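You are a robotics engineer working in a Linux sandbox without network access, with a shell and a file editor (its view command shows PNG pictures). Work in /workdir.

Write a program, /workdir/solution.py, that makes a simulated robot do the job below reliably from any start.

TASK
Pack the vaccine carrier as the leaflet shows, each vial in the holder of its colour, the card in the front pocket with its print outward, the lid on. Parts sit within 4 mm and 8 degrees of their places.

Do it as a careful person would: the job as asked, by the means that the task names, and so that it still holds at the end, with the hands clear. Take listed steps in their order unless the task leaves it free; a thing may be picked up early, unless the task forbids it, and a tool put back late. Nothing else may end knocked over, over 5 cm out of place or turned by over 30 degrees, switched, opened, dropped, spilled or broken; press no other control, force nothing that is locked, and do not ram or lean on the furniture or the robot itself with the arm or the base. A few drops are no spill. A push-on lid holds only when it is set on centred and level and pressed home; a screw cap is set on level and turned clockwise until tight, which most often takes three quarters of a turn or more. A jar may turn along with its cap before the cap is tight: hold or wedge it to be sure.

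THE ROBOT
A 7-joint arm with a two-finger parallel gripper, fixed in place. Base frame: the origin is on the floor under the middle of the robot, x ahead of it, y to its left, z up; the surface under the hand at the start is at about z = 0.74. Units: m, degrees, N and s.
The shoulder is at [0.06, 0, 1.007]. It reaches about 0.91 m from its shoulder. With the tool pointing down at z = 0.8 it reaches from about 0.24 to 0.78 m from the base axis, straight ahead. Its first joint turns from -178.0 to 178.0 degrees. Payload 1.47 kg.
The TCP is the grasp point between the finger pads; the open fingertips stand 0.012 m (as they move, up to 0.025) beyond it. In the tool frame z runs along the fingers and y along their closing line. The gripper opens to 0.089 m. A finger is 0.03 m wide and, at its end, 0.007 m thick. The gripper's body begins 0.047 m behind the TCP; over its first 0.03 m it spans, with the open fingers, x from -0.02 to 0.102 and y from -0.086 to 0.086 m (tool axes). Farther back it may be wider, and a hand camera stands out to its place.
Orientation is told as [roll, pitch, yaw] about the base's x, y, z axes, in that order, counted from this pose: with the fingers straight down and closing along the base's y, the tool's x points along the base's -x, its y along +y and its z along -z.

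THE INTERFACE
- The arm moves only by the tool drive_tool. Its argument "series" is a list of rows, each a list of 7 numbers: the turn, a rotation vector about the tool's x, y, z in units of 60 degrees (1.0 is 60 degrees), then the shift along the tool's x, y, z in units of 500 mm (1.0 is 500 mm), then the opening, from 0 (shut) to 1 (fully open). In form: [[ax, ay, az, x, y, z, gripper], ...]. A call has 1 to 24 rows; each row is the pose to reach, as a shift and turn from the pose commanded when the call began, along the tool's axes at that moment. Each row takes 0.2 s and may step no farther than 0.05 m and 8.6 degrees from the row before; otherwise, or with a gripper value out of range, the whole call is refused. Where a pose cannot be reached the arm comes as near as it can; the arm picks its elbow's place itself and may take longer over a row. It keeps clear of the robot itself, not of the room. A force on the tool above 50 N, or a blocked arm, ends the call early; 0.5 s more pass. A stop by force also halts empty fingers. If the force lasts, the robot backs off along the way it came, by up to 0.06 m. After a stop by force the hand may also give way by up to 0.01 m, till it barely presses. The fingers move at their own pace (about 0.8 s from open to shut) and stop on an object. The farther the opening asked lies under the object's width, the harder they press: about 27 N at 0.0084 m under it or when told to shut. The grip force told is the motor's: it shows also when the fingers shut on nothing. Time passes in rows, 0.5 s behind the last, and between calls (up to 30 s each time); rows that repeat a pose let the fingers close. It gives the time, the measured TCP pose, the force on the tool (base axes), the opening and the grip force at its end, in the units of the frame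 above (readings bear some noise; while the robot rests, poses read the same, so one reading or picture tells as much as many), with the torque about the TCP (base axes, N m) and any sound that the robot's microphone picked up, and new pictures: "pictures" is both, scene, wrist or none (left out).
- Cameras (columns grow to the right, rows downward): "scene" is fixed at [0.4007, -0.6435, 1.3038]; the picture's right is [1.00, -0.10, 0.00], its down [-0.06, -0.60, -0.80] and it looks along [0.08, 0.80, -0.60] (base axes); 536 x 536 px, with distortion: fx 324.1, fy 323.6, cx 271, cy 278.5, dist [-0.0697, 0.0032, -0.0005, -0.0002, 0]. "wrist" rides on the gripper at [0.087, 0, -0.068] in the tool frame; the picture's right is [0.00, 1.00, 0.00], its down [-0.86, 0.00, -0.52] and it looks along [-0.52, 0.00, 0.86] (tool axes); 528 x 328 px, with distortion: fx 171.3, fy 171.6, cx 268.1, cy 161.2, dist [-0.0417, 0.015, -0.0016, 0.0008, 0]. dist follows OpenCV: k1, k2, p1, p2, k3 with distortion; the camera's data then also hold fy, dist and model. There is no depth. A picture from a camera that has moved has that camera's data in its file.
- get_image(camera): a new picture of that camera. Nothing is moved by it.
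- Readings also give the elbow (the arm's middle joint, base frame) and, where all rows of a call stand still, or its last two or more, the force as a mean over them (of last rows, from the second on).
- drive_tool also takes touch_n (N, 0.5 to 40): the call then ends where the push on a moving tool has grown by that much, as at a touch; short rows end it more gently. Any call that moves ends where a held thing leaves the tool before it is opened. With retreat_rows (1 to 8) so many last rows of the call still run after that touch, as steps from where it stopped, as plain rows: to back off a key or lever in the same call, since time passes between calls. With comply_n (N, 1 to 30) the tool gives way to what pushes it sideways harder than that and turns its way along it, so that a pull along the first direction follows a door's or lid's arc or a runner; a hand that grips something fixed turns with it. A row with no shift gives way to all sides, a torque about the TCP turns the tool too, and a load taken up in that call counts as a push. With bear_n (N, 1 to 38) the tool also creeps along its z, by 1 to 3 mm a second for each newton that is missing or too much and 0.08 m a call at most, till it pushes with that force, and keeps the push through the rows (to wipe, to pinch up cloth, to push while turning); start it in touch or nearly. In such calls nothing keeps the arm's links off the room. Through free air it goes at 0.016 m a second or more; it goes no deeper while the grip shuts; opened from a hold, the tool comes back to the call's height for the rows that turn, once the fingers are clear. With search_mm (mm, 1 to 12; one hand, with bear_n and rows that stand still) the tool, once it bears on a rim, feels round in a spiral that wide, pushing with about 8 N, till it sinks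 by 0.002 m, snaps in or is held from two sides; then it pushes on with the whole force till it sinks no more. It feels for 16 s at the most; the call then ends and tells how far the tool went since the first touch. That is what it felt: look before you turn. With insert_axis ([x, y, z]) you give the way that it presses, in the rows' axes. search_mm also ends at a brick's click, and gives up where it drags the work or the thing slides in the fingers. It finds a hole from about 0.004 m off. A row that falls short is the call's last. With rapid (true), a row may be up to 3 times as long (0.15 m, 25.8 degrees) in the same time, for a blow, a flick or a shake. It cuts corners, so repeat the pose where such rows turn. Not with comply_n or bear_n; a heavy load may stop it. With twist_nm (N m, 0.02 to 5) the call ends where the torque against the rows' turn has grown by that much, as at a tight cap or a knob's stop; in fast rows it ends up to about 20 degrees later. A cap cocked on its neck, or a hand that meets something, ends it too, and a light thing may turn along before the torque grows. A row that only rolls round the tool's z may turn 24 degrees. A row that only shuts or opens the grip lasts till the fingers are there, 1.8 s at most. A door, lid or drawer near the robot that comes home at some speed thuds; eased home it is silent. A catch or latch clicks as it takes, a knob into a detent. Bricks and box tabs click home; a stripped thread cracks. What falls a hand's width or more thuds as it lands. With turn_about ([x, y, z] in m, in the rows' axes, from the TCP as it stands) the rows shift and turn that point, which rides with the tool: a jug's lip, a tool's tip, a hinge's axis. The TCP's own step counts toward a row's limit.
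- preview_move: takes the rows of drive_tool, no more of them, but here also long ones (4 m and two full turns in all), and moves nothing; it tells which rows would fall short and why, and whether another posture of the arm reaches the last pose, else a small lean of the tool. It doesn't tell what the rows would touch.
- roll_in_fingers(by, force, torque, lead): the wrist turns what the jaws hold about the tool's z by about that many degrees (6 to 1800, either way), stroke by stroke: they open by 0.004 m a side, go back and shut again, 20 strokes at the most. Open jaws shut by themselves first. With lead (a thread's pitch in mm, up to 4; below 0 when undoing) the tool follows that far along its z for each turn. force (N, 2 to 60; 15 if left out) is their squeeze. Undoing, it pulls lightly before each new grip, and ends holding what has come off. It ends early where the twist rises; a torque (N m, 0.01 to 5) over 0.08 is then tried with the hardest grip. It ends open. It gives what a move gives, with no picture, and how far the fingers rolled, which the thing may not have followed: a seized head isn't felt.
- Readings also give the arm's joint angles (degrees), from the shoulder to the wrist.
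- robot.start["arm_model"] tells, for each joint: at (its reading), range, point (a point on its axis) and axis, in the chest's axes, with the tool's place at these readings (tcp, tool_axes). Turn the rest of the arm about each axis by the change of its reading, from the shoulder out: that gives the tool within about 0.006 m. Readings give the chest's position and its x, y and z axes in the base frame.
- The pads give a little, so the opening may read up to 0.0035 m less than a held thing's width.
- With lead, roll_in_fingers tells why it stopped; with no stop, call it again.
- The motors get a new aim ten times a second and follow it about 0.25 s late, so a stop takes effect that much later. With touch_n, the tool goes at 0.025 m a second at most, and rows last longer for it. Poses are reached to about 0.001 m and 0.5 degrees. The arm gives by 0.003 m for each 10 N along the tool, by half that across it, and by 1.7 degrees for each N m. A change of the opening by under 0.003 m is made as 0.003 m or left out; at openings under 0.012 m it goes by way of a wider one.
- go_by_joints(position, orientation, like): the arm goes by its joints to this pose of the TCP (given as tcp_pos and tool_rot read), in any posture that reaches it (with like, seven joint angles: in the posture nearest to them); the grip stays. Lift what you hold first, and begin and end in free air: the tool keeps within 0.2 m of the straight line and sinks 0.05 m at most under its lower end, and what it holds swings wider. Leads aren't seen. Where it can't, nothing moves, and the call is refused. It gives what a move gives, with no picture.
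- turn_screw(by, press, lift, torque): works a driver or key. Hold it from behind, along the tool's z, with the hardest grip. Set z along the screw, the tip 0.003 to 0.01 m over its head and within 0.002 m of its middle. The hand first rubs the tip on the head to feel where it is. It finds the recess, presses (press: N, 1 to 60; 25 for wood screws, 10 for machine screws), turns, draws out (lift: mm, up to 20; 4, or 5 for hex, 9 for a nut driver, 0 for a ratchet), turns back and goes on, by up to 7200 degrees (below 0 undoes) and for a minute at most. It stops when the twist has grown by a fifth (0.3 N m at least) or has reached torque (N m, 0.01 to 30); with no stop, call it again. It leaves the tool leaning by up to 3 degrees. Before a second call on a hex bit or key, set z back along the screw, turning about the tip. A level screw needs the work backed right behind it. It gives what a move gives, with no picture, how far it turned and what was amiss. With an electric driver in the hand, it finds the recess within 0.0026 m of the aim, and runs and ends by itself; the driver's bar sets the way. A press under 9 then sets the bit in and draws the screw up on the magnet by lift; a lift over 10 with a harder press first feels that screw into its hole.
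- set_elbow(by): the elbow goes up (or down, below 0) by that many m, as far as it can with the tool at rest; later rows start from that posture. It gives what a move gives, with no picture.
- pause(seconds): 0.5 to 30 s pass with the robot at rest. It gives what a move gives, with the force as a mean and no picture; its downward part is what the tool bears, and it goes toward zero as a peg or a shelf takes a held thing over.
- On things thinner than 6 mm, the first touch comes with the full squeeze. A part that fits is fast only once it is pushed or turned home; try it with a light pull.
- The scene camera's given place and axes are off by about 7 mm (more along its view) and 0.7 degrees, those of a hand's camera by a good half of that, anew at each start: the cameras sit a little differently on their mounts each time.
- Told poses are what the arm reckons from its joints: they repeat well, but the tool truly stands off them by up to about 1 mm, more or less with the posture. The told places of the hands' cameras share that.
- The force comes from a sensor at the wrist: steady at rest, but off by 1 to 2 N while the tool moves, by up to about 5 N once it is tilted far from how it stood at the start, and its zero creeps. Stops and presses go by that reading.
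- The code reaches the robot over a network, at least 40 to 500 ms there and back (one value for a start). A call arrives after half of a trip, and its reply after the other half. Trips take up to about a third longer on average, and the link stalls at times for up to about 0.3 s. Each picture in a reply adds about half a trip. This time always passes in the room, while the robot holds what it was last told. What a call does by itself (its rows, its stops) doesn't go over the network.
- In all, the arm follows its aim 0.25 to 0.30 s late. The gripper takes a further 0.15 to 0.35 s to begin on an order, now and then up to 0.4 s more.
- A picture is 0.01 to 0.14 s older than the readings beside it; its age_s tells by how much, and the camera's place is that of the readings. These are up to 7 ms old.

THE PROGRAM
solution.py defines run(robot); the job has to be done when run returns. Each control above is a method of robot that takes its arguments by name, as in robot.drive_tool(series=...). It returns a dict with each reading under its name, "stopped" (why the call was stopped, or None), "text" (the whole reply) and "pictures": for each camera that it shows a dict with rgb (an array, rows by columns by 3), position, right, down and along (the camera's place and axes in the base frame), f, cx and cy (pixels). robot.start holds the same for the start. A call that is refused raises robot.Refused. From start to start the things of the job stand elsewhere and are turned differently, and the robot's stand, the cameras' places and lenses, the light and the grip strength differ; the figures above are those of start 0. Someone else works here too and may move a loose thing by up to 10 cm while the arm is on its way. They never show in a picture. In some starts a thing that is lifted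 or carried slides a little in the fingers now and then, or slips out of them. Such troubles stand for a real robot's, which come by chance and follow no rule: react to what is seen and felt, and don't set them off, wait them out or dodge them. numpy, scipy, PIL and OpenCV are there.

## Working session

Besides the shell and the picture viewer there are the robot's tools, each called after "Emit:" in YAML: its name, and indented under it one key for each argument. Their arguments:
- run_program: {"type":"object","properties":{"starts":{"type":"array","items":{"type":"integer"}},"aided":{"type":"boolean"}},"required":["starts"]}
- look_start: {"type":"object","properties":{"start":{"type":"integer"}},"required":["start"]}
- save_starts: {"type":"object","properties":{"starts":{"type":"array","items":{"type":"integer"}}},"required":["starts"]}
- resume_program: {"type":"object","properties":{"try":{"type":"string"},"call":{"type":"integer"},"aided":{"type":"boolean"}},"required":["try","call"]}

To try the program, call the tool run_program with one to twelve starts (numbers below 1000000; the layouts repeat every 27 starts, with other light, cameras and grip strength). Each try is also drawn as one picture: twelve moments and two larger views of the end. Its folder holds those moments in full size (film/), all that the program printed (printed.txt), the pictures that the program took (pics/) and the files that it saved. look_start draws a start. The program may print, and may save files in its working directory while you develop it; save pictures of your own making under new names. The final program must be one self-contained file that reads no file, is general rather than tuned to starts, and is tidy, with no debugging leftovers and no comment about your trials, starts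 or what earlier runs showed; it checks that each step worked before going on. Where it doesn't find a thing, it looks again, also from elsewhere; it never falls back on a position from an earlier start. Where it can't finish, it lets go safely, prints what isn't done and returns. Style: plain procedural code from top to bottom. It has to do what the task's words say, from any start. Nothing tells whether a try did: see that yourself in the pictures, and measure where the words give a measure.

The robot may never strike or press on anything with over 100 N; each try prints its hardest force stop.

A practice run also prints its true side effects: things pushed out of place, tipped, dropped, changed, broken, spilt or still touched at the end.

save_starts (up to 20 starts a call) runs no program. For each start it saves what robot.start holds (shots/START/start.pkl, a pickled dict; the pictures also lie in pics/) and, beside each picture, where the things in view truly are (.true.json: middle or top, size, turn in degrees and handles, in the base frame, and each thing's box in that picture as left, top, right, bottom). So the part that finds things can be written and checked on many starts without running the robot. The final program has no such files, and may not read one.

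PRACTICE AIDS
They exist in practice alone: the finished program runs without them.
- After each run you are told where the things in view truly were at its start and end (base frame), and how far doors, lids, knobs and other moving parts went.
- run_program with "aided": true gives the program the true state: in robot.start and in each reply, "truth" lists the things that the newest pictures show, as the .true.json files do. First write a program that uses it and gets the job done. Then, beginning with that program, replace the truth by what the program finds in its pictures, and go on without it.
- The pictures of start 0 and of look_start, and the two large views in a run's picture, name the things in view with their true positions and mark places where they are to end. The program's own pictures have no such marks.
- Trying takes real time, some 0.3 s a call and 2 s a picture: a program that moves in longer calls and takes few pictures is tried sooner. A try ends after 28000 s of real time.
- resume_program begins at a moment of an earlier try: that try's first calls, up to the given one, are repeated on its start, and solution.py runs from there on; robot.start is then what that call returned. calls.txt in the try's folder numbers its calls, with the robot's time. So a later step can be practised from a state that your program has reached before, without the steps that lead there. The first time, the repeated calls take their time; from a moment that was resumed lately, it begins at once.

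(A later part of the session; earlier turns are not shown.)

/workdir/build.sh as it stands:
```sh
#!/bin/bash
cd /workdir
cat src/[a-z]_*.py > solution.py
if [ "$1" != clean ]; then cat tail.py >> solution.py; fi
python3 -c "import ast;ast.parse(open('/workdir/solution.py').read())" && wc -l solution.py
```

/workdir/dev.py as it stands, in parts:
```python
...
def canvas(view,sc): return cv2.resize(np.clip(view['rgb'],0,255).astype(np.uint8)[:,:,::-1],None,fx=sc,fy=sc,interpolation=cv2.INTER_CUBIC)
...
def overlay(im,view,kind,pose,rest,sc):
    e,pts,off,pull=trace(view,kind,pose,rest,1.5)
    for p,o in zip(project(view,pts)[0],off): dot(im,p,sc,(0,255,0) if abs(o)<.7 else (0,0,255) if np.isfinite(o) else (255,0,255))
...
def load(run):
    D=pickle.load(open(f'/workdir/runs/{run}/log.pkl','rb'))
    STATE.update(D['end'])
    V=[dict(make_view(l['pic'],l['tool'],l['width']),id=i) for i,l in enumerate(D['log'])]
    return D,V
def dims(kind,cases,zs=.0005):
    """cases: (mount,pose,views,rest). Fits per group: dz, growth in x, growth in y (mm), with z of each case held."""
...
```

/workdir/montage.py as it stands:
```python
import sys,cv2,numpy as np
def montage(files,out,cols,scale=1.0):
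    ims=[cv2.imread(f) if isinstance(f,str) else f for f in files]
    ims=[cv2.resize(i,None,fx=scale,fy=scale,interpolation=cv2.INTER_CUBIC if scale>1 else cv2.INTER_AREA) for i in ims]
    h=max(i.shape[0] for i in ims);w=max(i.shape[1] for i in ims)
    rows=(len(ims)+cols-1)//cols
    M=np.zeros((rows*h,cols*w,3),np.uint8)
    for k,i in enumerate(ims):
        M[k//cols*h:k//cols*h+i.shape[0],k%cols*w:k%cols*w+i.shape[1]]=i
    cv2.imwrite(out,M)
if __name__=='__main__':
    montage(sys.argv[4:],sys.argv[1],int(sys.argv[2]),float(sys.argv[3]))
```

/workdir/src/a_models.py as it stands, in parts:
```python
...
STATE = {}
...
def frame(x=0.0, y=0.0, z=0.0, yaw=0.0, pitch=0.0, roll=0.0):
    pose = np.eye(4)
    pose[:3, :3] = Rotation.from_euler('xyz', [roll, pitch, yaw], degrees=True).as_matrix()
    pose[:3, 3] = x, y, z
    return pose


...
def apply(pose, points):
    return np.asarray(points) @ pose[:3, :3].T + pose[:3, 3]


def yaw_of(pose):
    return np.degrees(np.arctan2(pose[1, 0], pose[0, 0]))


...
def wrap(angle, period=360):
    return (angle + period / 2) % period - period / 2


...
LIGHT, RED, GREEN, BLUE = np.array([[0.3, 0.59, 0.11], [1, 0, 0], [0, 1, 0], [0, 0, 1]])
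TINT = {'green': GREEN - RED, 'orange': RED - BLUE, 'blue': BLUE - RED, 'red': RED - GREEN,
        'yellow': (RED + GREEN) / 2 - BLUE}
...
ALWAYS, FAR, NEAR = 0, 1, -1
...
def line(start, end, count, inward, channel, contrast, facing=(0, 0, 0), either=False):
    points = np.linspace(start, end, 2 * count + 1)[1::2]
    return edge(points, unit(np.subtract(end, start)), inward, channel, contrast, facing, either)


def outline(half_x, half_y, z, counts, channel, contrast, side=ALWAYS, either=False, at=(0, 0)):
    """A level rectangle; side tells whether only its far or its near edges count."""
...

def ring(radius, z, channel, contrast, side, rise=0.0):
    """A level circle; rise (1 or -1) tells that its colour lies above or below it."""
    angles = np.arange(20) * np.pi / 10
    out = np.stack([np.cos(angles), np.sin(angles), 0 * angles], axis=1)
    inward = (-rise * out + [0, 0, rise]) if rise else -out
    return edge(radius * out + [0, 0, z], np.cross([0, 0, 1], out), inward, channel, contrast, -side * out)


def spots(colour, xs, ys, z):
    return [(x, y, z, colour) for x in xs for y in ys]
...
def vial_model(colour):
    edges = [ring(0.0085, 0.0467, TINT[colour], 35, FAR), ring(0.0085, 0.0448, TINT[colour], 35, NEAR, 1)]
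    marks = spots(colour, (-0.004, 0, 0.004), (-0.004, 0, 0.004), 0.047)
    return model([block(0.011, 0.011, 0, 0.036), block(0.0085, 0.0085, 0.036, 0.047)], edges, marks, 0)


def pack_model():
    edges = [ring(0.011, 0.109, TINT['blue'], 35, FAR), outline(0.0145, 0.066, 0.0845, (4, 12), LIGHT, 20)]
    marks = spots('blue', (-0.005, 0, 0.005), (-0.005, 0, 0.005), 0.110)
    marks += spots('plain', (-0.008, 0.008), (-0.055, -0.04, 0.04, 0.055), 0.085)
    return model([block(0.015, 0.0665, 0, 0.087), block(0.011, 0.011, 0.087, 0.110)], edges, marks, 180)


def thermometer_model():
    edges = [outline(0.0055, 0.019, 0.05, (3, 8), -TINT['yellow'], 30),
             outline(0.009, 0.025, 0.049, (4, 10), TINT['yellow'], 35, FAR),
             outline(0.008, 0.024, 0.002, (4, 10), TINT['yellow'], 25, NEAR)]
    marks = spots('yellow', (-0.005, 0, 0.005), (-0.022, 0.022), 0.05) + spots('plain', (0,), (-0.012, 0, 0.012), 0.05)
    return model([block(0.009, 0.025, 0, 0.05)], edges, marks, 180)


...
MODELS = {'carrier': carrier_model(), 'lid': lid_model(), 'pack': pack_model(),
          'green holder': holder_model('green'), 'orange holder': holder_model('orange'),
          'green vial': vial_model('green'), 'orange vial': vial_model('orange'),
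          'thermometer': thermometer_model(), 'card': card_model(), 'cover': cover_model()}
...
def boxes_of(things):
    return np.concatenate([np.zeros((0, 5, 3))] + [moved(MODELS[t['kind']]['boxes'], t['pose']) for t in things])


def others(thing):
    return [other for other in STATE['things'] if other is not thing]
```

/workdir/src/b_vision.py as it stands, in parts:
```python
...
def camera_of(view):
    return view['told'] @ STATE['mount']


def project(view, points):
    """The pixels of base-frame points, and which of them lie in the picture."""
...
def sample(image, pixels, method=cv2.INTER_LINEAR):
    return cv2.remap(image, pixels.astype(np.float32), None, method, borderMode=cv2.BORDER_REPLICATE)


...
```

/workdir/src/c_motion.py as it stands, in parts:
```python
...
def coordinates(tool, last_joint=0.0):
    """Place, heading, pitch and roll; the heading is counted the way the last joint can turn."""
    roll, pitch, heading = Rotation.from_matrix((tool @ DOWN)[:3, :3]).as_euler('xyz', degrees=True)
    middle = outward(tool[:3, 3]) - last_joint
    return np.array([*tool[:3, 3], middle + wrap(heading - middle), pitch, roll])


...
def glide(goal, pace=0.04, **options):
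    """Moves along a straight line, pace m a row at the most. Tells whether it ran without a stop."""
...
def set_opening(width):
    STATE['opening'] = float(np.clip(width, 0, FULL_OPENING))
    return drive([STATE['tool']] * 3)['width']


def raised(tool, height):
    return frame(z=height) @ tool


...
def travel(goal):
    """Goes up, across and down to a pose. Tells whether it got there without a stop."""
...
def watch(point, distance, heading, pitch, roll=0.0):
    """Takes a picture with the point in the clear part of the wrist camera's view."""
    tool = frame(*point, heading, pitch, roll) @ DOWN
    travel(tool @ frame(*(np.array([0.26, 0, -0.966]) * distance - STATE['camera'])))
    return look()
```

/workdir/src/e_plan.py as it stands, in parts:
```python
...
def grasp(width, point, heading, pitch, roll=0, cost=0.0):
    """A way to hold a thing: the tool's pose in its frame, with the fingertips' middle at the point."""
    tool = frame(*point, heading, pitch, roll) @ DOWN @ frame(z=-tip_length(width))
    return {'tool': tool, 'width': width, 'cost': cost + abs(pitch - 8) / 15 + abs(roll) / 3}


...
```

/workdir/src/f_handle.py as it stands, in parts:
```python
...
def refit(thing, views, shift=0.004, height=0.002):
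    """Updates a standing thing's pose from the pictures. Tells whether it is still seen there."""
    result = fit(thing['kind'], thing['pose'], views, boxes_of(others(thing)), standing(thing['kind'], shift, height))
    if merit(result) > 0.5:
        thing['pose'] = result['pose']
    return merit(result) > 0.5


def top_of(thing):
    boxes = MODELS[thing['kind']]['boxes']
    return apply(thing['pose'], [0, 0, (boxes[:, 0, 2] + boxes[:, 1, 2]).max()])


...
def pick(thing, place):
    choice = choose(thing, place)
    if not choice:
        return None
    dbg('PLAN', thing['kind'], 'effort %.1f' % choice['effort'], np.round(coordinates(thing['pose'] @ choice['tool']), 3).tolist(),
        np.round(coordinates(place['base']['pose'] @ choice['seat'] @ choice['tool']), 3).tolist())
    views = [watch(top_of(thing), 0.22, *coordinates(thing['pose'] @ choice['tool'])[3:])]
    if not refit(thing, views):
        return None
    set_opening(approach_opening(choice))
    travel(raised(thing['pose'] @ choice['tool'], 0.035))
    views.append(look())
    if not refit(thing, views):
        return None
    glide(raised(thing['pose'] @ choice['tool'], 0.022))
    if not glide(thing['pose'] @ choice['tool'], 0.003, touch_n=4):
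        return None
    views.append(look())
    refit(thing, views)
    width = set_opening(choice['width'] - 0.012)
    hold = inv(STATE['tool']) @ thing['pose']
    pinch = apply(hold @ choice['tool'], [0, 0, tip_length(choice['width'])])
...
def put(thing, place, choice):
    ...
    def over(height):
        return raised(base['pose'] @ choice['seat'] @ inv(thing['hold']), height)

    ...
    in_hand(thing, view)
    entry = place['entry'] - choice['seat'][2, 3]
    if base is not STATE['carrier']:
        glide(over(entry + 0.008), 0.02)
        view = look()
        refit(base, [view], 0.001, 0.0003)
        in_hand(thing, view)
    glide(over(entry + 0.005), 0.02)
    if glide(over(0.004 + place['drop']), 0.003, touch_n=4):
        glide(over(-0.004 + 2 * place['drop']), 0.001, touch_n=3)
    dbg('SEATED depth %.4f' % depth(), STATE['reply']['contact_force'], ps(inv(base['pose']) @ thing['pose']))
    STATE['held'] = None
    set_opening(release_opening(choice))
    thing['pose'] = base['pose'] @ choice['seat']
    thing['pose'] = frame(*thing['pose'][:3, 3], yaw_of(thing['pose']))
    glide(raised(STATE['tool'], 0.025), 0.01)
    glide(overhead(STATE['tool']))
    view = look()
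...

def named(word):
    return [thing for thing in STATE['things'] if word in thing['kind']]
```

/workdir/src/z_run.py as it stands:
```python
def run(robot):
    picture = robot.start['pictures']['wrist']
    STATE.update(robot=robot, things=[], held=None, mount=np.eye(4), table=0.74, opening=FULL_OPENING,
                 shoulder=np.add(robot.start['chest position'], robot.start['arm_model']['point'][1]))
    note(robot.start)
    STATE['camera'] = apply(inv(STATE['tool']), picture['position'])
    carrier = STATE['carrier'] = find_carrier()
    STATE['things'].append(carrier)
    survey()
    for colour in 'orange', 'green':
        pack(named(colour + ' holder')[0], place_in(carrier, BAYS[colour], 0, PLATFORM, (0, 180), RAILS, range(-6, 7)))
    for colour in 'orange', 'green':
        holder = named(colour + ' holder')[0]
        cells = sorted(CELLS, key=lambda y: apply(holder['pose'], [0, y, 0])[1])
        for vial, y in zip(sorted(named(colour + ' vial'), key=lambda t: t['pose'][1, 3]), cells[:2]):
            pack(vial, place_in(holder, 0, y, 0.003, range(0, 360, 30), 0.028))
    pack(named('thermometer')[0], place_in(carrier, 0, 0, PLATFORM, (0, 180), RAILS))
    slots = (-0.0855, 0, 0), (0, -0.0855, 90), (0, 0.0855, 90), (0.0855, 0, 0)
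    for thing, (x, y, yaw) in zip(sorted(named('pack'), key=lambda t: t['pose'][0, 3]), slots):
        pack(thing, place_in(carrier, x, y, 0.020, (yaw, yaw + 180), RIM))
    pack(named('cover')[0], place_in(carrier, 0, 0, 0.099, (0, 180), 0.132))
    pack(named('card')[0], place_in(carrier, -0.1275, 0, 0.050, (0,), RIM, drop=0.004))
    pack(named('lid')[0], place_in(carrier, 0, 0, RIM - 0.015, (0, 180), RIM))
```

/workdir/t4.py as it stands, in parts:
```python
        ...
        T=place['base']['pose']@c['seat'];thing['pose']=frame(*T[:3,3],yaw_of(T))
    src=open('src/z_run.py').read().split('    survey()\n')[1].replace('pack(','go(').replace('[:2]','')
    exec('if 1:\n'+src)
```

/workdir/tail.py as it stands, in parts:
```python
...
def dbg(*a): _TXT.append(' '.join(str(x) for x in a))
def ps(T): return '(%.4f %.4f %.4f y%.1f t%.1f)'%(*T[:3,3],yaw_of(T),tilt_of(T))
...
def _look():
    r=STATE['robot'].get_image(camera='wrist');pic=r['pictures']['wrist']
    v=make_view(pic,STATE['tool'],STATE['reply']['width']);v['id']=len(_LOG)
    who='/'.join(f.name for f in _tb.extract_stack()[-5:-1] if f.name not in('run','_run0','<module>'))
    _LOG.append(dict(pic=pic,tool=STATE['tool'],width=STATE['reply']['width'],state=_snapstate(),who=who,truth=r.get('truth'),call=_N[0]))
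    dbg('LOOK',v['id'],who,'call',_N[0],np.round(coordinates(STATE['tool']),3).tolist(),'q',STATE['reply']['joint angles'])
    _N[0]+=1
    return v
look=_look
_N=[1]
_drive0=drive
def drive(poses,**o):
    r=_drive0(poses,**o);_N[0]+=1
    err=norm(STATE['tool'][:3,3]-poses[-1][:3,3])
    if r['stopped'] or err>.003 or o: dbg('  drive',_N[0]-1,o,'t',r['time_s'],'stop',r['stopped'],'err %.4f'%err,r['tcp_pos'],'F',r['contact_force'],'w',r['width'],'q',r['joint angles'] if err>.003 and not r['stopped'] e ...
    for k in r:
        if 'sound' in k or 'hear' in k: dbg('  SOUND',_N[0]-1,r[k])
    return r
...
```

View /workdir/runs/010_start0/film.png

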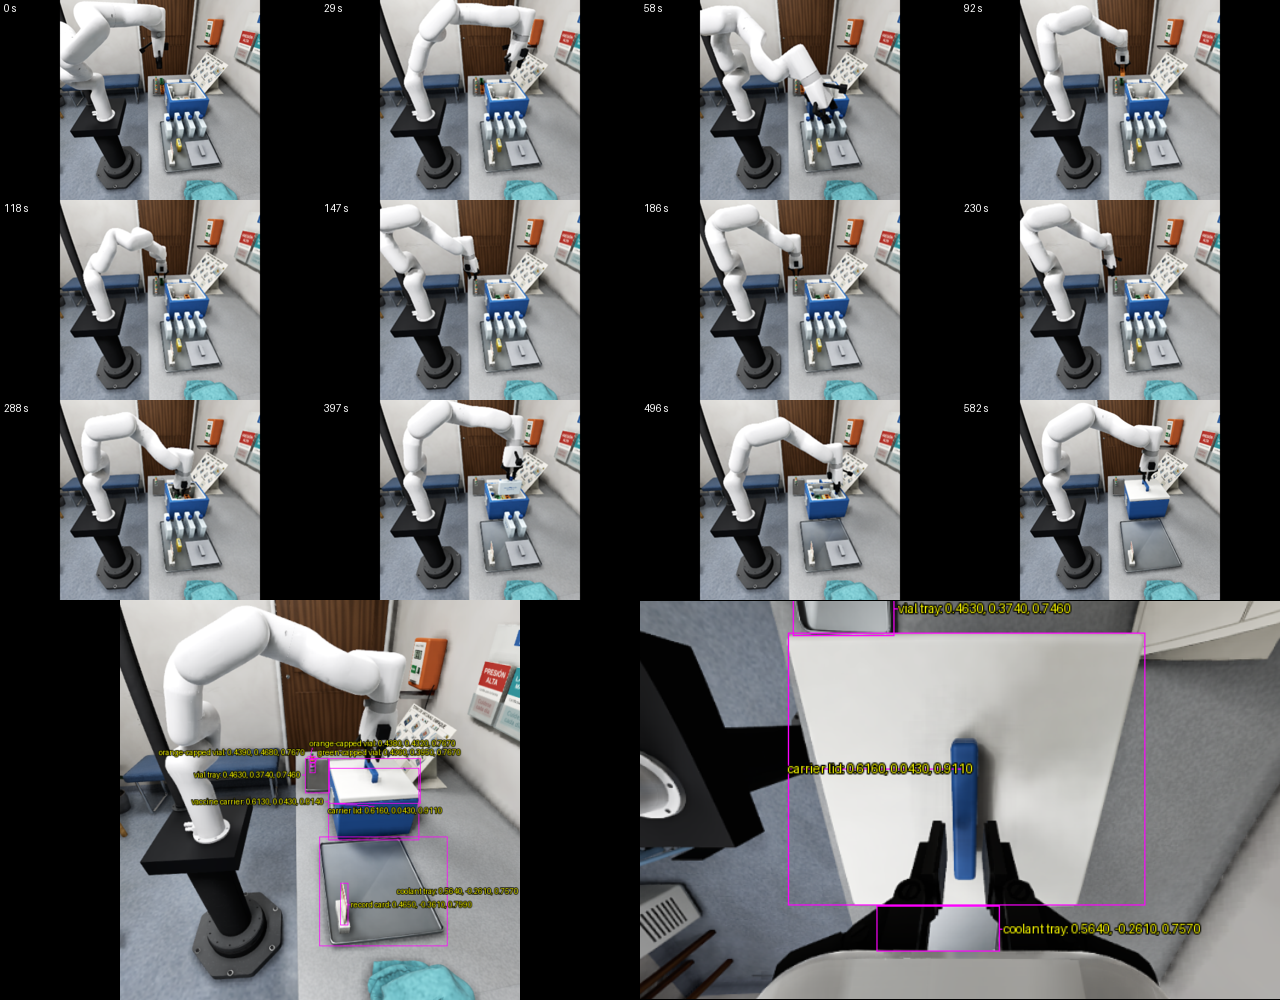

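```bash
cd /workdir && sed -n '/PLAN cover/,$p' runs/010_start0/dbg.txt | cut -c1-230 | sed 's/ q \[.*//' ; grep in_hand runs/010_start0/dbg.txt | awk '{$1="";$2="";print}' | sed 's/(.*)//' | cut -c1-120
```

```text
PLAN cover effort 1.2 [0.619, -0.337, 0.787, 89.852, 10.0, -0.0] [0.617, 0.04, 0.881, 270.431, 10.0, 0.0]
LOOK 85 pack/pick/watch call 316 [0.62, -0.287, 0.912, 89.8, 9.7, -0.1]
  fit refit cover [85] (0.6195 -0.3399 0.7421 y-0.1 t0.0) e0.95 c1.00 n80 d [0.3, 1.0, -1.5] [0.0, 0.0, 0.0]
LOOK 86 pack/pick call 321 [0.62, -0.336, 0.82, 89.8, 10.2, -0.2]
  fit refit cover [85, 86] (0.6196 -0.3399 0.7419 y-0.2 t0.0) e0.89 c1.00 n152 d [0.1, 0.1, -0.2] [0.0, 0.0, -0.1]
  drive 323 {'touch_n': 4} t 511.9 stop None err 0.0008 [0.6192, -0.3354, 0.7845] F [0.4, -0.1, 0.3] w 0.0312 q 
LOOK 87 pack/pick call 324 [0.619, -0.335, 0.784, 89.9, 9.7, 0.2]
  fit refit cover [85, 86, 87] (0.6195 -0.3404 0.7431 y-0.2 t0.0) e0.90 c1.00 n219 d [-0.1, -0.6, 1.3] [0.0, 0.0, 0.0]
GRIP 0.0112 26.9 [0.5, -0.2, 0.3] [ 1.1 -0.3 23.4]
LOOK 88 pack/pick call 326 [0.619, -0.335, 0.785, 89.9, 9.7, 0.2]
  fit in_hand cover [88] (0.6191 -0.3406 0.7431 y-0.5 t0.5) e0.53 c1.00 n49 d [-0.1, -0.2, -0.1] [-0.5, 0.1, -0.3]
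LIFTED 0.0115 [0.3, -0.1, 0.0]
LOOK 89 pack/put call 332 [0.616, 0.038, 0.94, 270.5, 9.7, 0.4]
  fit refit carrier [89] (0.6166 0.0439 0.7387 y0.4 t0.0) e1.00 c0.90 n92 d [-0.2, -0.0, -0.0] [0.0, 0.0, 0.0]
  fit in_hand cover [89] (0.6166 0.0451 0.9000 y-179.6 t0.6) e0.53 c1.00 n49 d [-0.4, -1.5, 2.1] [0.1, 0.4, 0.0]
  drive 334 {'touch_n': 4} t 532.0 stop None err 0.0006 [0.6167, 0.0394, 0.8829] F [0.3, 0.4, 0.0] w 0.0115 q 
  drive 335 {'touch_n': 3} t 534.4 stop None err 0.0015 [0.6168, 0.0388, 0.8768] F [0.0, 0.5, 2.6] w 0.0115 q 
SEATED depth -0.0025 [0.0, 0.5, 2.6] (0.0001 -0.0001 0.0965 y179.9 t0.1)
LOOK 90 pack/put call 339 [0.617, 0.039, 0.939, 270.4, 9.7, 0.2]
  fit refit carrier [90] (0.6162 0.0437 0.7384 y0.5 t0.0) e1.00 c0.90 n94 d [-0.4, -0.2, -0.3] [0.0, 0.0, 0.0]
  fit refit cover [90] (0.6196 0.0433 0.8392 y178.4 t0.0) e0.56 c1.00 n72 d [-3.0, 0.7, 1.5] [0.0, 0.0, -2.0]
RESULT cover (0.0034 -0.0005 0.0018 y177.9 t0.0)
PLAN card effort 2.7 [0.464, -0.36, 0.864, 89.627, 0.0, 0.0] [0.489, 0.043, 0.911, 90.479, 0.0, 0.0]
LOOK 91 pack/pick/watch call 342 [0.464, -0.331, 0.995, 89.6, 0.1, -0.0]
  fit refit card [91] (0.4648 -0.3608 0.7413 y1.2 t0.0) e0.50 cnan n44 d [0.5, -0.4, 0.0] [0.0, 0.0, 1.6]
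FAILED pick card
PLAN lid effort 1.3 [0.67, 0.336, 0.809, 269.808, 10.0, -0.0] [0.616, 0.039, 0.941, 270.479, 10.0, 0.0]
  drive 344 {} t 552.8 stop None err 0.0032 [0.6248, 0.1498, 0.9564] F [0.6, 0.5, 0.0] w 0.024
LOOK 92 pack/pick/watch call 346 [0.669, 0.286, 0.941, 269.8, 10.0, 0.0]
  fit refit lid [92] (0.6701 0.3408 0.7385 y179.7 t0.0) e1.00 c1.00 n86 d [-0.3, -0.2, -0.1] [0.0, 0.0, -0.1]
LOOK 93 pack/pick call 350 [0.671, 0.336, 0.844, 269.7, 10.0, 0.0]
  fit refit lid [92, 93] (0.6699 0.3404 0.7388 y179.7 t0.0) e0.99 c1.00 n163 d [0.2, 0.4, 0.3] [0.0, 0.0, 0.0]
  drive 352 {'touch_n': 4} t 564.4 stop None err 0.0013 [0.6702, 0.3356, 0.8106] F [0.1, 0.4, 0.0] w 0.0307 q 
LOOK 94 pack/pick call 353 [0.67, 0.336, 0.811, 269.7, 10.1, 0.1]
  fit refit lid [92, 93, 94] (0.6697 0.3404 0.7388 y179.7 t0.0) e0.96 c1.00 n220 d [0.2, 0.0, 0.0] [0.0, 0.0, -0.0]
GRIP 0.018 26.8 [-0.4, 0.2, 0.9] [ 0.2 -0.5 26.1]
LOOK 95 pack/pick call 355 [0.67, 0.336, 0.81, 269.8, 10.1, 0.1]
  fit in_hand lid [95] (0.6700 0.3403 0.7387 y179.6 t0.1) e1.00 c1.00 n43 d [0.1, 0.1, -0.1] [0.1, -0.0, -0.1]
LIFTED 0.018 [0.2, 0.4, -2.7]
LOOK 96 pack/put call 360 [0.617, 0.039, 0.97, 270.8, 10.1, -0.1]
  fit refit carrier [96] (0.6162 0.0437 0.7384 y0.5 t0.0) e0.00 cnan n0 d [0.0, 0.0, 0.0] [0.0, 0.0, 0.0]
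  fit in_hand lid [96] (0.6165 0.0437 0.8985 y-179.4 t0.3) e0.98 c1.00 n46 d [-0.1, 0.4, -0.1] [0.1, -0.0, -0.1]
  drive 362 {'touch_n': 4} t 577.1 stop None err 0.0022 [0.6166, 0.0389, 0.9487] F [0.8, 0.6, 0.3] w 0.018 q 
  drive 363 {'touch_n': 3} t 578.2 stop stopped in row 3: the force on the tool changed by as much as was asked; the commanded pose now lies on the row's line, as far along as the tool got err 0.0101 [0.6163, 0.0389, 0.9487] F [0.
SEATED depth 0.0061 [0.1, 0.6, -1.3] (-0.0000 -0.0001 0.1386 y-179.7 t0.1)
LOOK 97 pack/put call 367 [0.616, 0.039, 0.988, 270.9, 10.1, -0.1]
  fit refit carrier [97] (0.6162 0.0437 0.7384 y0.5 t0.0) e0.00 cnan n0 d [0.0, 0.0, 0.0] [0.0, 0.0, 0.0]
  fit refit lid [97] (0.6163 0.0436 0.8761 y-179.4 t0.0) e1.00 c1.00 n75 d [-0.1, 0.2, 5.3] [0.0, 0.0, 0.1]
RESULT lid (0.0001 -0.0002 0.0053 y-179.9 t0.0)
END cpu 14 time 582.0 calls 368 mount [ 1.56  0.53 -5.29] [ 3.3 -4.2  5. ]
  orange holder [18]  e0.97 c1.00 n65 d [0.2, -0.2, -0.0] [-0.1, 0.0, -0.8]
  orange holder [19]  e0.94 c1.00 n66 d [-0.1, -0.0, -0.2] [0.0, -0.0, -0.8]
  green holder [24]  e0.89 c1.00 n66 d [-0.0, 0.3, -0.2] [-0.0, 0.0, -0.8]
  green holder [25]  e0.97 c1.00 n65 d [0.3, 0.2, 0.1] [0.1, 0.2, -0.6]
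  orange vial [30]  e0.83 c0.44 n12 d [-0.9, -1.5, 0.8] [-2.3, 1.4, -0.1]
  orange vial [31]  e0.77 c0.89 n13 d [-1.9, -3.4, 3.0] [-5.4, 3.2, -0.2]
  orange vial [32]  e0.83 c0.89 n12 d [-1.5, -2.5, 2.1] [-3.8, 2.2, 0.0]
  orange vial [37]  e0.71 c0.78 n14 d [-0.2, -1.4, -0.2] [-1.6, -0.1, 0.1]
  orange vial [38]  e0.64 c0.78 n14 d [-0.0, -1.2, 0.4] [-2.0, 0.1, -0.1]
  orange vial [39]  e0.36 c0.78 n14 d [-0.1, -3.1, 3.9] [-5.1, -0.1, 0.1]
  green vial [44]  e0.00 c0.56 n12 d [-0.0, 0.0, 0.0] [0.0, 0.0, 0.0]
  green vial [45]  e0.33 c0.00 n12 d [-1.1, -0.7, 0.6] [-1.3, 2.4, -0.0]
  green vial [46]  e0.08 c0.00 n12 d [-0.4, -0.2, 0.4] [0.1, -0.1, -0.0]
  green vial [51]  e0.00 c0.11 n12 d [0.0, 0.0, 0.0] [-0.0, 0.0, -0.0]
  green vial [52]  e0.50 c0.44 n12 d [-0.4, -0.7, 0.5] [-1.1, 0.6, 0.0]
  green vial [53]  e0.23 c0.56 n13 d [-2.4, -4.1, 4.2] [-4.9, 3.0, -0.1]
  thermometer [58]  e0.79 c0.67 n33 d [0.1, -0.6, 0.1] [-1.0, 0.0, -0.9]
  thermometer [59]  e0.67 c0.67 n33 d [0.0, -0.7, -0.4] [-1.3, -0.1, -0.6]
  pack [64]  e0.74 c1.00 n31 d [0.5, 0.0, -0.8] [0.0, -1.2, 0.0]
  pack [65]  e0.83 c1.00 n29 d [2.1, 0.2, -0.4] [0.0, -2.1, 0.0]
  pack [70]  e0.55 c0.67 n31 d [10.4, 2.1, -2.6] [1.2, -7.4, -0.9]
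  pack [71]  e0.90 c0.89 n31 d [-1.2, -0.5, -0.6] [-0.3, 0.9, 0.7]
  pack [76]  e0.58 c0.89 n31 d [-4.4, 0.2, 0.2] [0.0, 2.9, -0.2]
  pack [77]  e0.87 c0.89 n31 d [0.5, 0.1, 0.8] [0.0, 0.2, 0.4]
  pack [82]  e0.61 c0.89 n31 d [0.5, -0.1, -0.3] [0.0, 0.1, -1.7]
  pack [83]  e0.52 c1.00 n31 d [-0.3, 0.6, 0.4] [0.3, 0.5, -0.5]
  cover [88]  e0.53 c1.00 n49 d [-0.1, -0.2, -0.1] [-0.5, 0.1, -0.3]
  cover [89]  e0.53 c1.00 n49 d [-0.4, -1.5, 2.1] [0.1, 0.4, 0.0]
  lid [95]  e1.00 c1.00 n43 d [0.1, 0.1, -0.1] [0.1, -0.0, -0.1]
  lid [96]  e0.98 c1.00 n46 d [-0.1, 0.4, -0.1] [0.1, -0.0, -0.1]
```

```bash
cd /workdir && cat > vw.py <<'E'
from dev import *
# python3 vw.py run ids cols scale x0 y0 x1 y1 [o]  -> v/a.png ; o = overlay the state at that look
D,V=load(sys.argv[1]);ims=[];sc=float(sys.argv[4]);x0,y0,x1,y1=[int(int(a)*sc) for a in sys.argv[5:9]]
for i in map(int,sys.argv[2].split(',')):
    im=canvas(V[i],sc)
    if len(sys.argv)>9:
        STATE.update(D['log'][i]['state'])
        for t in STATE['things']: overlay(im,V[i],t['kind'],t['pose'],boxes_of(others(t)),sc)
    im=im[y0:y1,x0:x1].copy();cv2.putText(im,str(i),(4,20),0,.7,(0,255,255),2);ims.append(im)
montage(ims,'v/a.png',int(sys.argv[3]))
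E
python3 vw.py 010_start0 29,30,31,32,43,44,45,46,58,59,70,71,76,83,88,89 4 2.8 198 110 338 240 o
```

```text
(no output)
```

View /workdir/v/a.png

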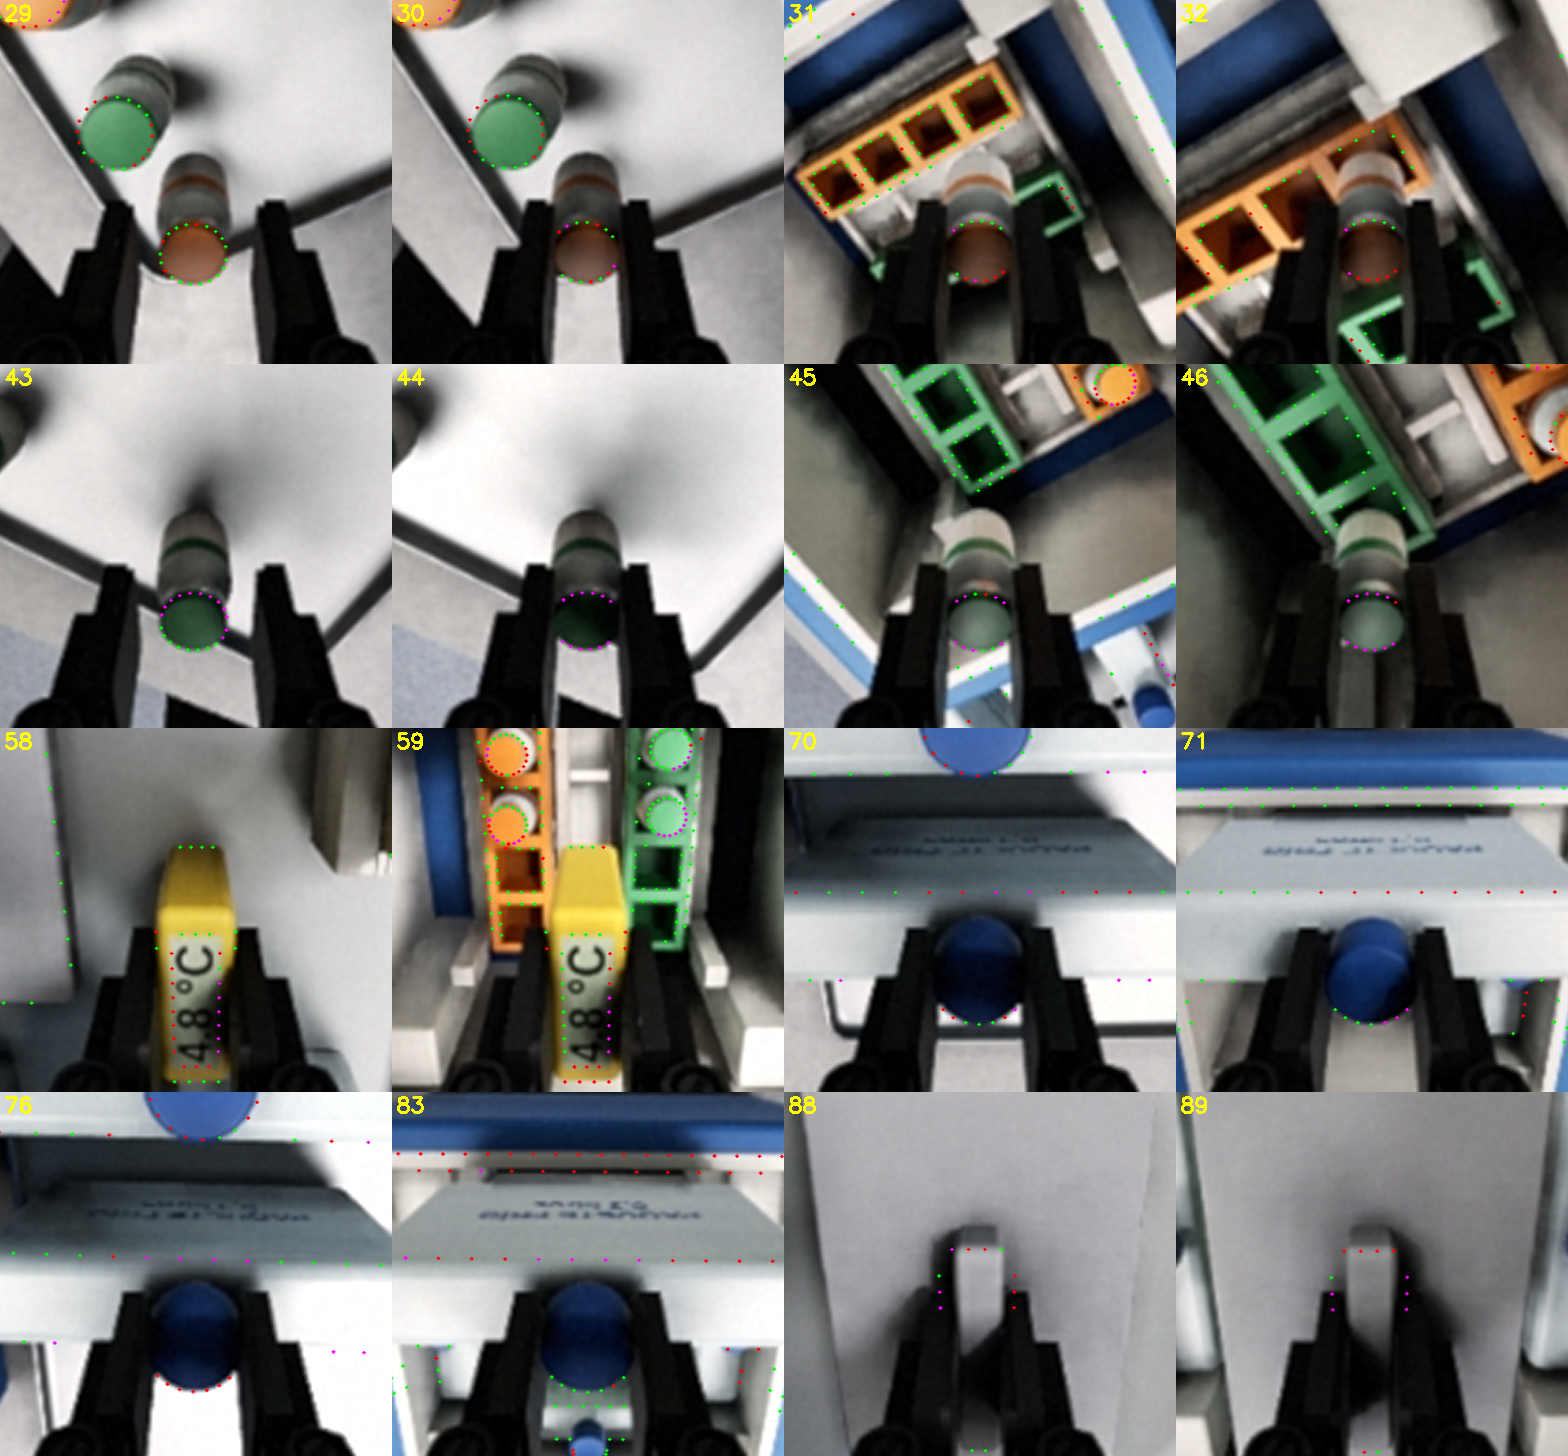

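```bash
cd /workdir && python3 vw.py 010_start0 84,89,90,91,96,97 2 1.9 64 0 472 250 o
```

```text
(no output)
```

View /workdir/v/a.png

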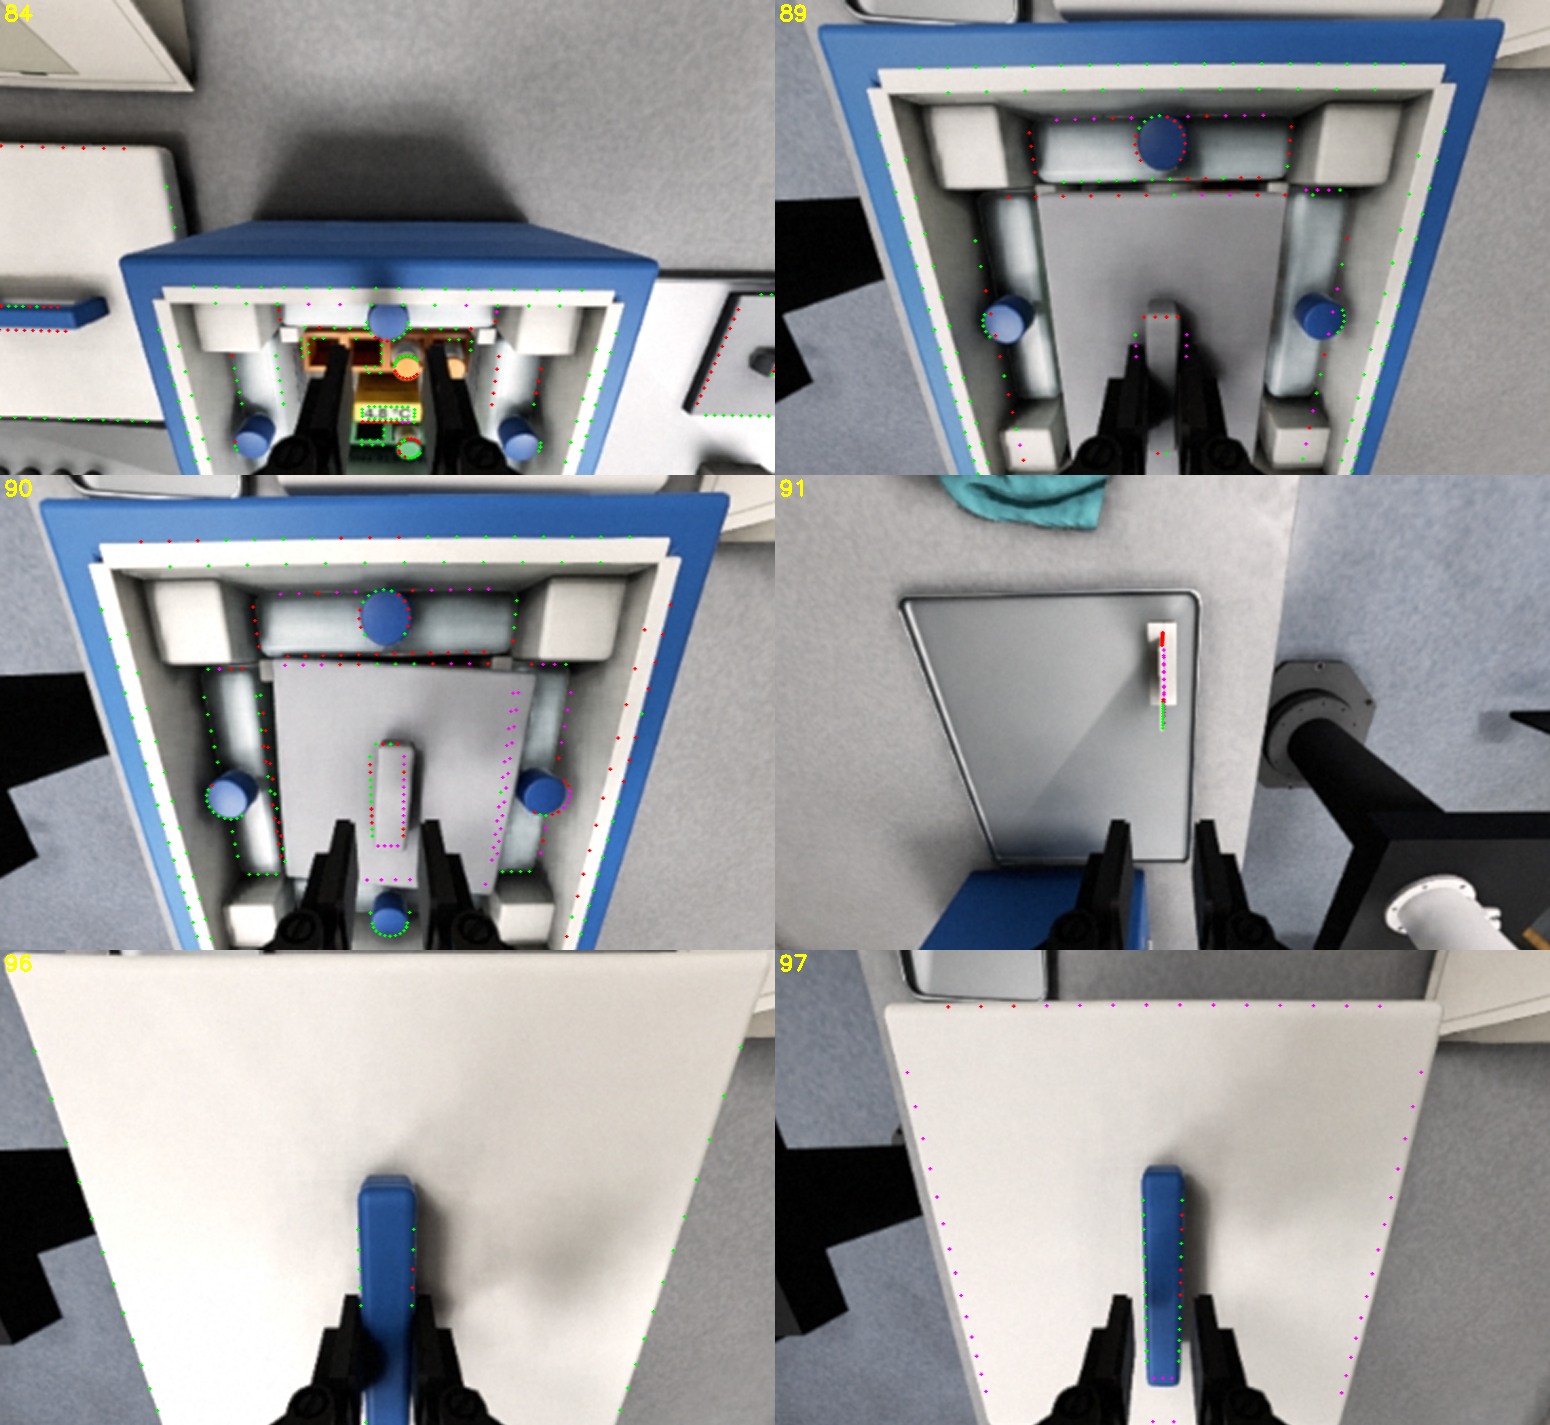

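```bash
cd /workdir && python3 - <<'E'
p='src/a_models.py';s=open(p).read()
s=s.replace('''def ring(radius, z, channel, contrast, side, rise=0.0):''','''def ring(radius, z, channel, contrast, side, rise=0.0, either=False):''')
s=s.replace("inward, channel, contrast, -side * out)\n\n\ndef spots","inward, channel, contrast, -side * out, either)\n\n\ndef spots")
s=s.replace("""ring(0.0085, 0.0448, TINT[colour], 35, NEAR, 1)]""","""ring(0.0085, 0.0448, TINT[colour], 35, NEAR, 1),
             ring(0.011, 0.026, -BLUE, 20, NEAR, -1), ring(0.011, 0.0195, -BLUE, 20, NEAR, 1),
             ring(0.011, 0.001, LIGHT, 15, NEAR, 1, either=True)]""")
s=s.replace("outline(0.0145, 0.066, 0.0845, (4, 12), LIGHT, 20)]","outline(0.0145, 0.066, 0.0845, (4, 12), LIGHT, 20),\n             outline(0.0145, 0.066, 0.001, (4, 12), LIGHT, 15, NEAR, either=True)]")
open(p,'w').write(s)
E
cat > t5.py <<'E'
from dev import *
import collections
cases=collections.defaultdict(list)
for run_ in sys.argv[1:]:
    D,V=load(run_);L=D['log']
    for i,l in enumerate(L):
        s=l['state']
        if s['held'] and not L[i-1]['state']['held']:
            t=s['held'];rest=boxes_of([o for o in s['things'] if o is not t])
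            pose=t['pose'].copy();pose=frame(*pose[:2,3],s['table']+(0 if t['kind']=='lid' else .004),yaw_of(pose))
            cases[t['kind']].append((s['mount'],pose,V[i-3:i],rest))
for k,c in cases.items(): dims(k,c)
E
python3 t5.py 010_start0
```

```text
orange holder n 232 mad 0.22 (dz,gx,gy) per group: [[0.1, -0.3, -0.0], [-0.2, -0.1, -0.1]]
green holder n 225 mad 0.29 (dz,gx,gy) per group: [[-0.0, -0.2, 0.0], [0.0, -0.3, -0.7]]
orange vial n 241 mad 0.16 (dz,gx,gy) per group: [[0.4, -0.0, 0.2], [0.0, 0.0, 0.0], [-7.8, -2.9, -4.2], [1.9, 0.3, 0.3], [1.0, -0.3, -0.3]]
green vial n 224 mad 0.17 (dz,gx,gy) per group: [[0.6, -0.0, -0.1], [1.1, 0.0, -0.2], [-0.8, -1.2, -1.1], [2.9, 0.2, 0.4], [1.2, -0.5, -0.4]]
thermometer n 142 mad 0.14 (dz,gx,gy) per group: [[0.3, 0.4, 0.1], [-1.1, -0.2, -0.0], [-3.7, 0.0, -0.8]]
pack n 510 mad 0.19 (dz,gx,gy) per group: [[0.5, -0.7, -0.6], [0.7, -0.9, -0.5], [5.6, 1.0, 0.0]]
cover n 219 mad 0.24 (dz,gx,gy) per group: [[0.5, -0.4, 0.0], [0.1, 0.0, 0.6]]
lid n 220 mad 0.21 (dz,gx,gy) per group: [[0.6, -0.3, -0.5], [0.4, -0.1, 0.2], [0.0, 0.0, 0.0]]
```

```bash
cd /workdir && cat > t6.py <<'E'
from dev import *
D,V=load('010_start0');L=D['log'];ims=[]
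for i in(28,29,30,31,35,36,42,43,45,49,50,53,70,71,77,83):
    s=L[i]['state'];STATE['mount']=s['mount']
    j=i
    while not L[j]['state']['held']: j+=1
    t=L[j]['state']['held'];pose=t['pose'];eye=apply(inv(pose),camera_of(V[i])[:3,3])
    zs=np.arange(.05,-.006,-.0001)[:,None];a=np.arctan2(eye[1],eye[0])+np.linspace(-.8,.8,90)[None]
    if t['kind']=='pack':
        zs=zs*2;P=np.stack([np.sign(eye[0])*.015+0*a+0*zs,np.linspace(-.08,.08,90)[None]+0*zs,zs+0*a],-1)
    else: P=np.stack([.011*np.cos(a)+0*zs,.011*np.sin(a)+0*zs,zs+0*a],-1)
    im=np.clip(sample(V[i]['rgb'],project(V[i],apply(pose,P))[0],cv2.INTER_CUBIC),0,255).astype(np.uint8)[:,:,::-1].copy()
    for z in range(0,50,5): y=(50-z)*10;cv2.line(im,(0,y),(12,y),(0,255,255),1);cv2.putText(im,str(z*(2 if t['kind']=='pack' else 1)),(12,y+4),0,.4,(0,0,255),1)
    ims.append(im)
montage(ims,'v/a.png',16)
E
python3 t6.py
```

```text
(no output)
```

View /workdir/v/a.png

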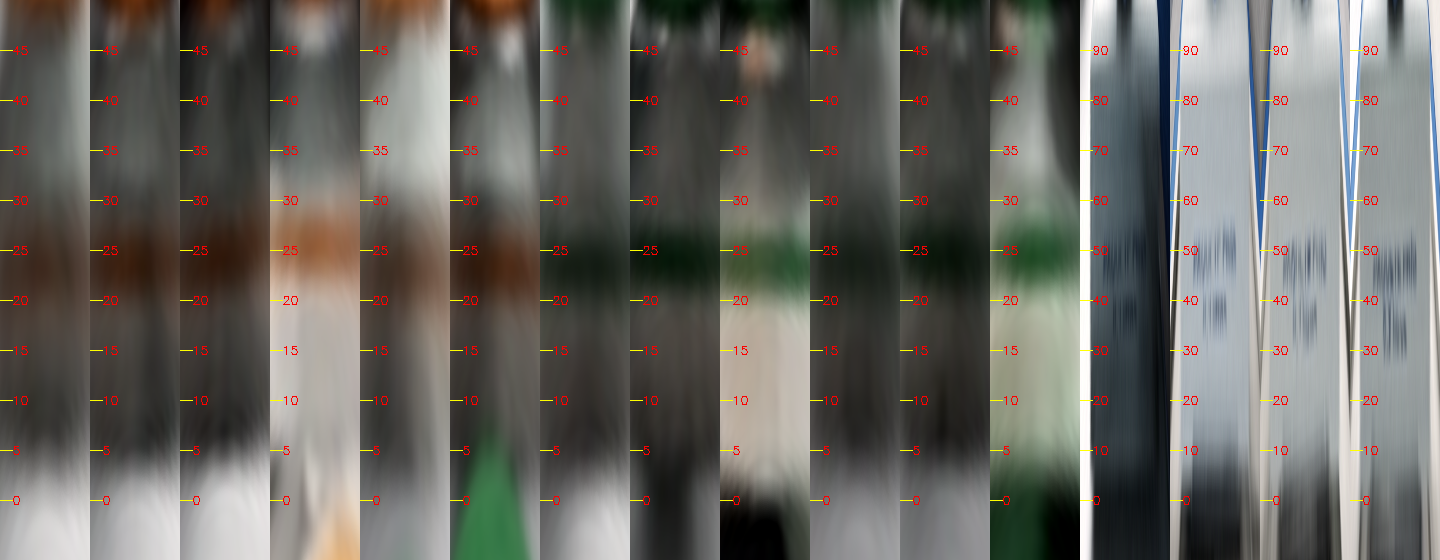

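```bash
cd /workdir && python3 - <<'E'
p='src/a_models.py';s=open(p).read()
s=s.replace("ring(0.011, 0.026, -BLUE, 20, NEAR, -1), ring(0.011, 0.0195, -BLUE, 20, NEAR, 1)","ring(0.011, 0.028, -BLUE, 14, NEAR, -1), ring(0.011, 0.0212, -BLUE, 14, NEAR, 1)")
s=s.replace("ring(0.011, 0.001, LIGHT","ring(0.011, 0.003, LIGHT").replace("outline(0.0145, 0.066, 0.001,","outline(0.0145, 0.066, 0.004,").replace("outline(0.0145, 0.066, 0.0845,","outline(0.014, 0.0658, 0.0848,").replace("ring(0.011, 0.109,","ring(0.0106, 0.1093,")
s=s.replace("outline(0.0055, 0.019, 0.05,","outline(0.0058, 0.019, 0.05,").replace("outline(0.008, 0.024, 0.002,","outline(0.008, 0.024, 0.001,")
s=s.replace("ring(0.0085, 0.0467,","ring(0.0085, 0.047,").replace("ring(0.0085, 0.0448,","ring(0.0085, 0.045,")
open(p,'w').write(s)
p='src/f_handle.py';s=open(p).read()
s=s.replace("""    views = [watch(top_of(thing), 0.22, *coordinates(thing['pose'] @ choice['tool'])[3:])]""","""    aside = -0.05 * thing['pose'][:3, 0] * (thing['kind'] == 'card')
    views = [watch(top_of(thing) + 2 * aside, 0.22, *coordinates(thing['pose'] @ choice['tool'])[3:])]""")
s=s.replace("""    travel(raised(thing['pose'] @ choice['tool'], 0.035))
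""","""    travel(frame(*aside) @ raised(thing['pose'] @ choice['tool'], 0.035))
""")
s=s.replace("""    views.append(look())
    refit(thing, views)
    width = set_opening(choice['width'] - 0.012)""","""    look()
    width = set_opening(choice['width'] - (0.004 if thing['kind'] == 'cover' else 0.012))""")
s=s.replace("""    if glide(over(0.004 + place['drop']), 0.003, touch_n=4):
        glide(over(-0.004 + 2 * place['drop']), 0.001, touch_n=3)""","""    if glide(over(place['drop'] or 0.004), 0.003, touch_n=4) and not place['drop']:
        glide(over(-0.004), 0.001, touch_n=3)""")
s=s.replace("""def named(word):""","""def press(lid):
    set_opening(0)
    tool = lid['pose'] @ grasp(0, (0, 0, 0.063), 270 - yaw_of(lid['pose']) + wrap(yaw_of(lid['pose']), 180), 8)['tool']
    travel(raised(tool, 0.012))
    glide(raised(tool, -0.004), 0.001, touch_n=4)
    for k in range(12):
        r = drive([raised(STATE['tool'], -0.001), raised(STATE['tool'], -0.002)] + [raised(STATE['tool'], -0.002)] * 2)
        dbg('PRESS', r['tcp_pos'], r['contact_force'], r['text'][:200] if 'click' in r['text'] or 'heard' in r['text'] else '')
        if r['contact_force'][2] > 38:
            break
    glide(raised(tool, 0.06), 0.01)
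    refit(lid, [look()], 0.002, 0.004)
    dbg('RESULT lid', ps(inv(STATE['carrier']['pose']) @ lid['pose']))


def named(word):""")
open(p,'w').write(s)
p='src/z_run.py';s=open(p).read()
s=s.replace("cells[:2]","cells").replace("0.099, (0, 180), 0.132))","0.099, (0, 180), 0.132, drop=0.0007))")
s+="    press(named('lid')[0])\n"
s=s.replace("0, y, 0.003,","0, y, 0.004,")
open(p,'w').write(s)
p='tail.py';s=open(p).read()
s=s.replace("""    _N[0]+=1
    return v""","""    _N[0]+=1
    h=STATE['held']
    if h and r.get('truth'):
        T=r['truth'];T=T['things'] if isinstance(T,dict) else T
        b=MODELS[h['kind']]['boxes'];c=apply(h['pose'],[0,0,(b[:,0,2]+b[:,1,2]).max()/2])
        t=min(T,key=lambda t:norm(np.array(t['centre'])-c));d=(np.array(t['centre'])-c)@STATE['tool'][:3,:3]
        dbg('  TRUTH',h['kind'],t['name'],'tool-frame diff',np.round(d*1000,1).tolist(),'tilt',t['tilt'],'w',STATE['reply']['width'])
    return v""")
open(p,'w').write(s)
E
./build.sh
```

```text
933 solution.py
```

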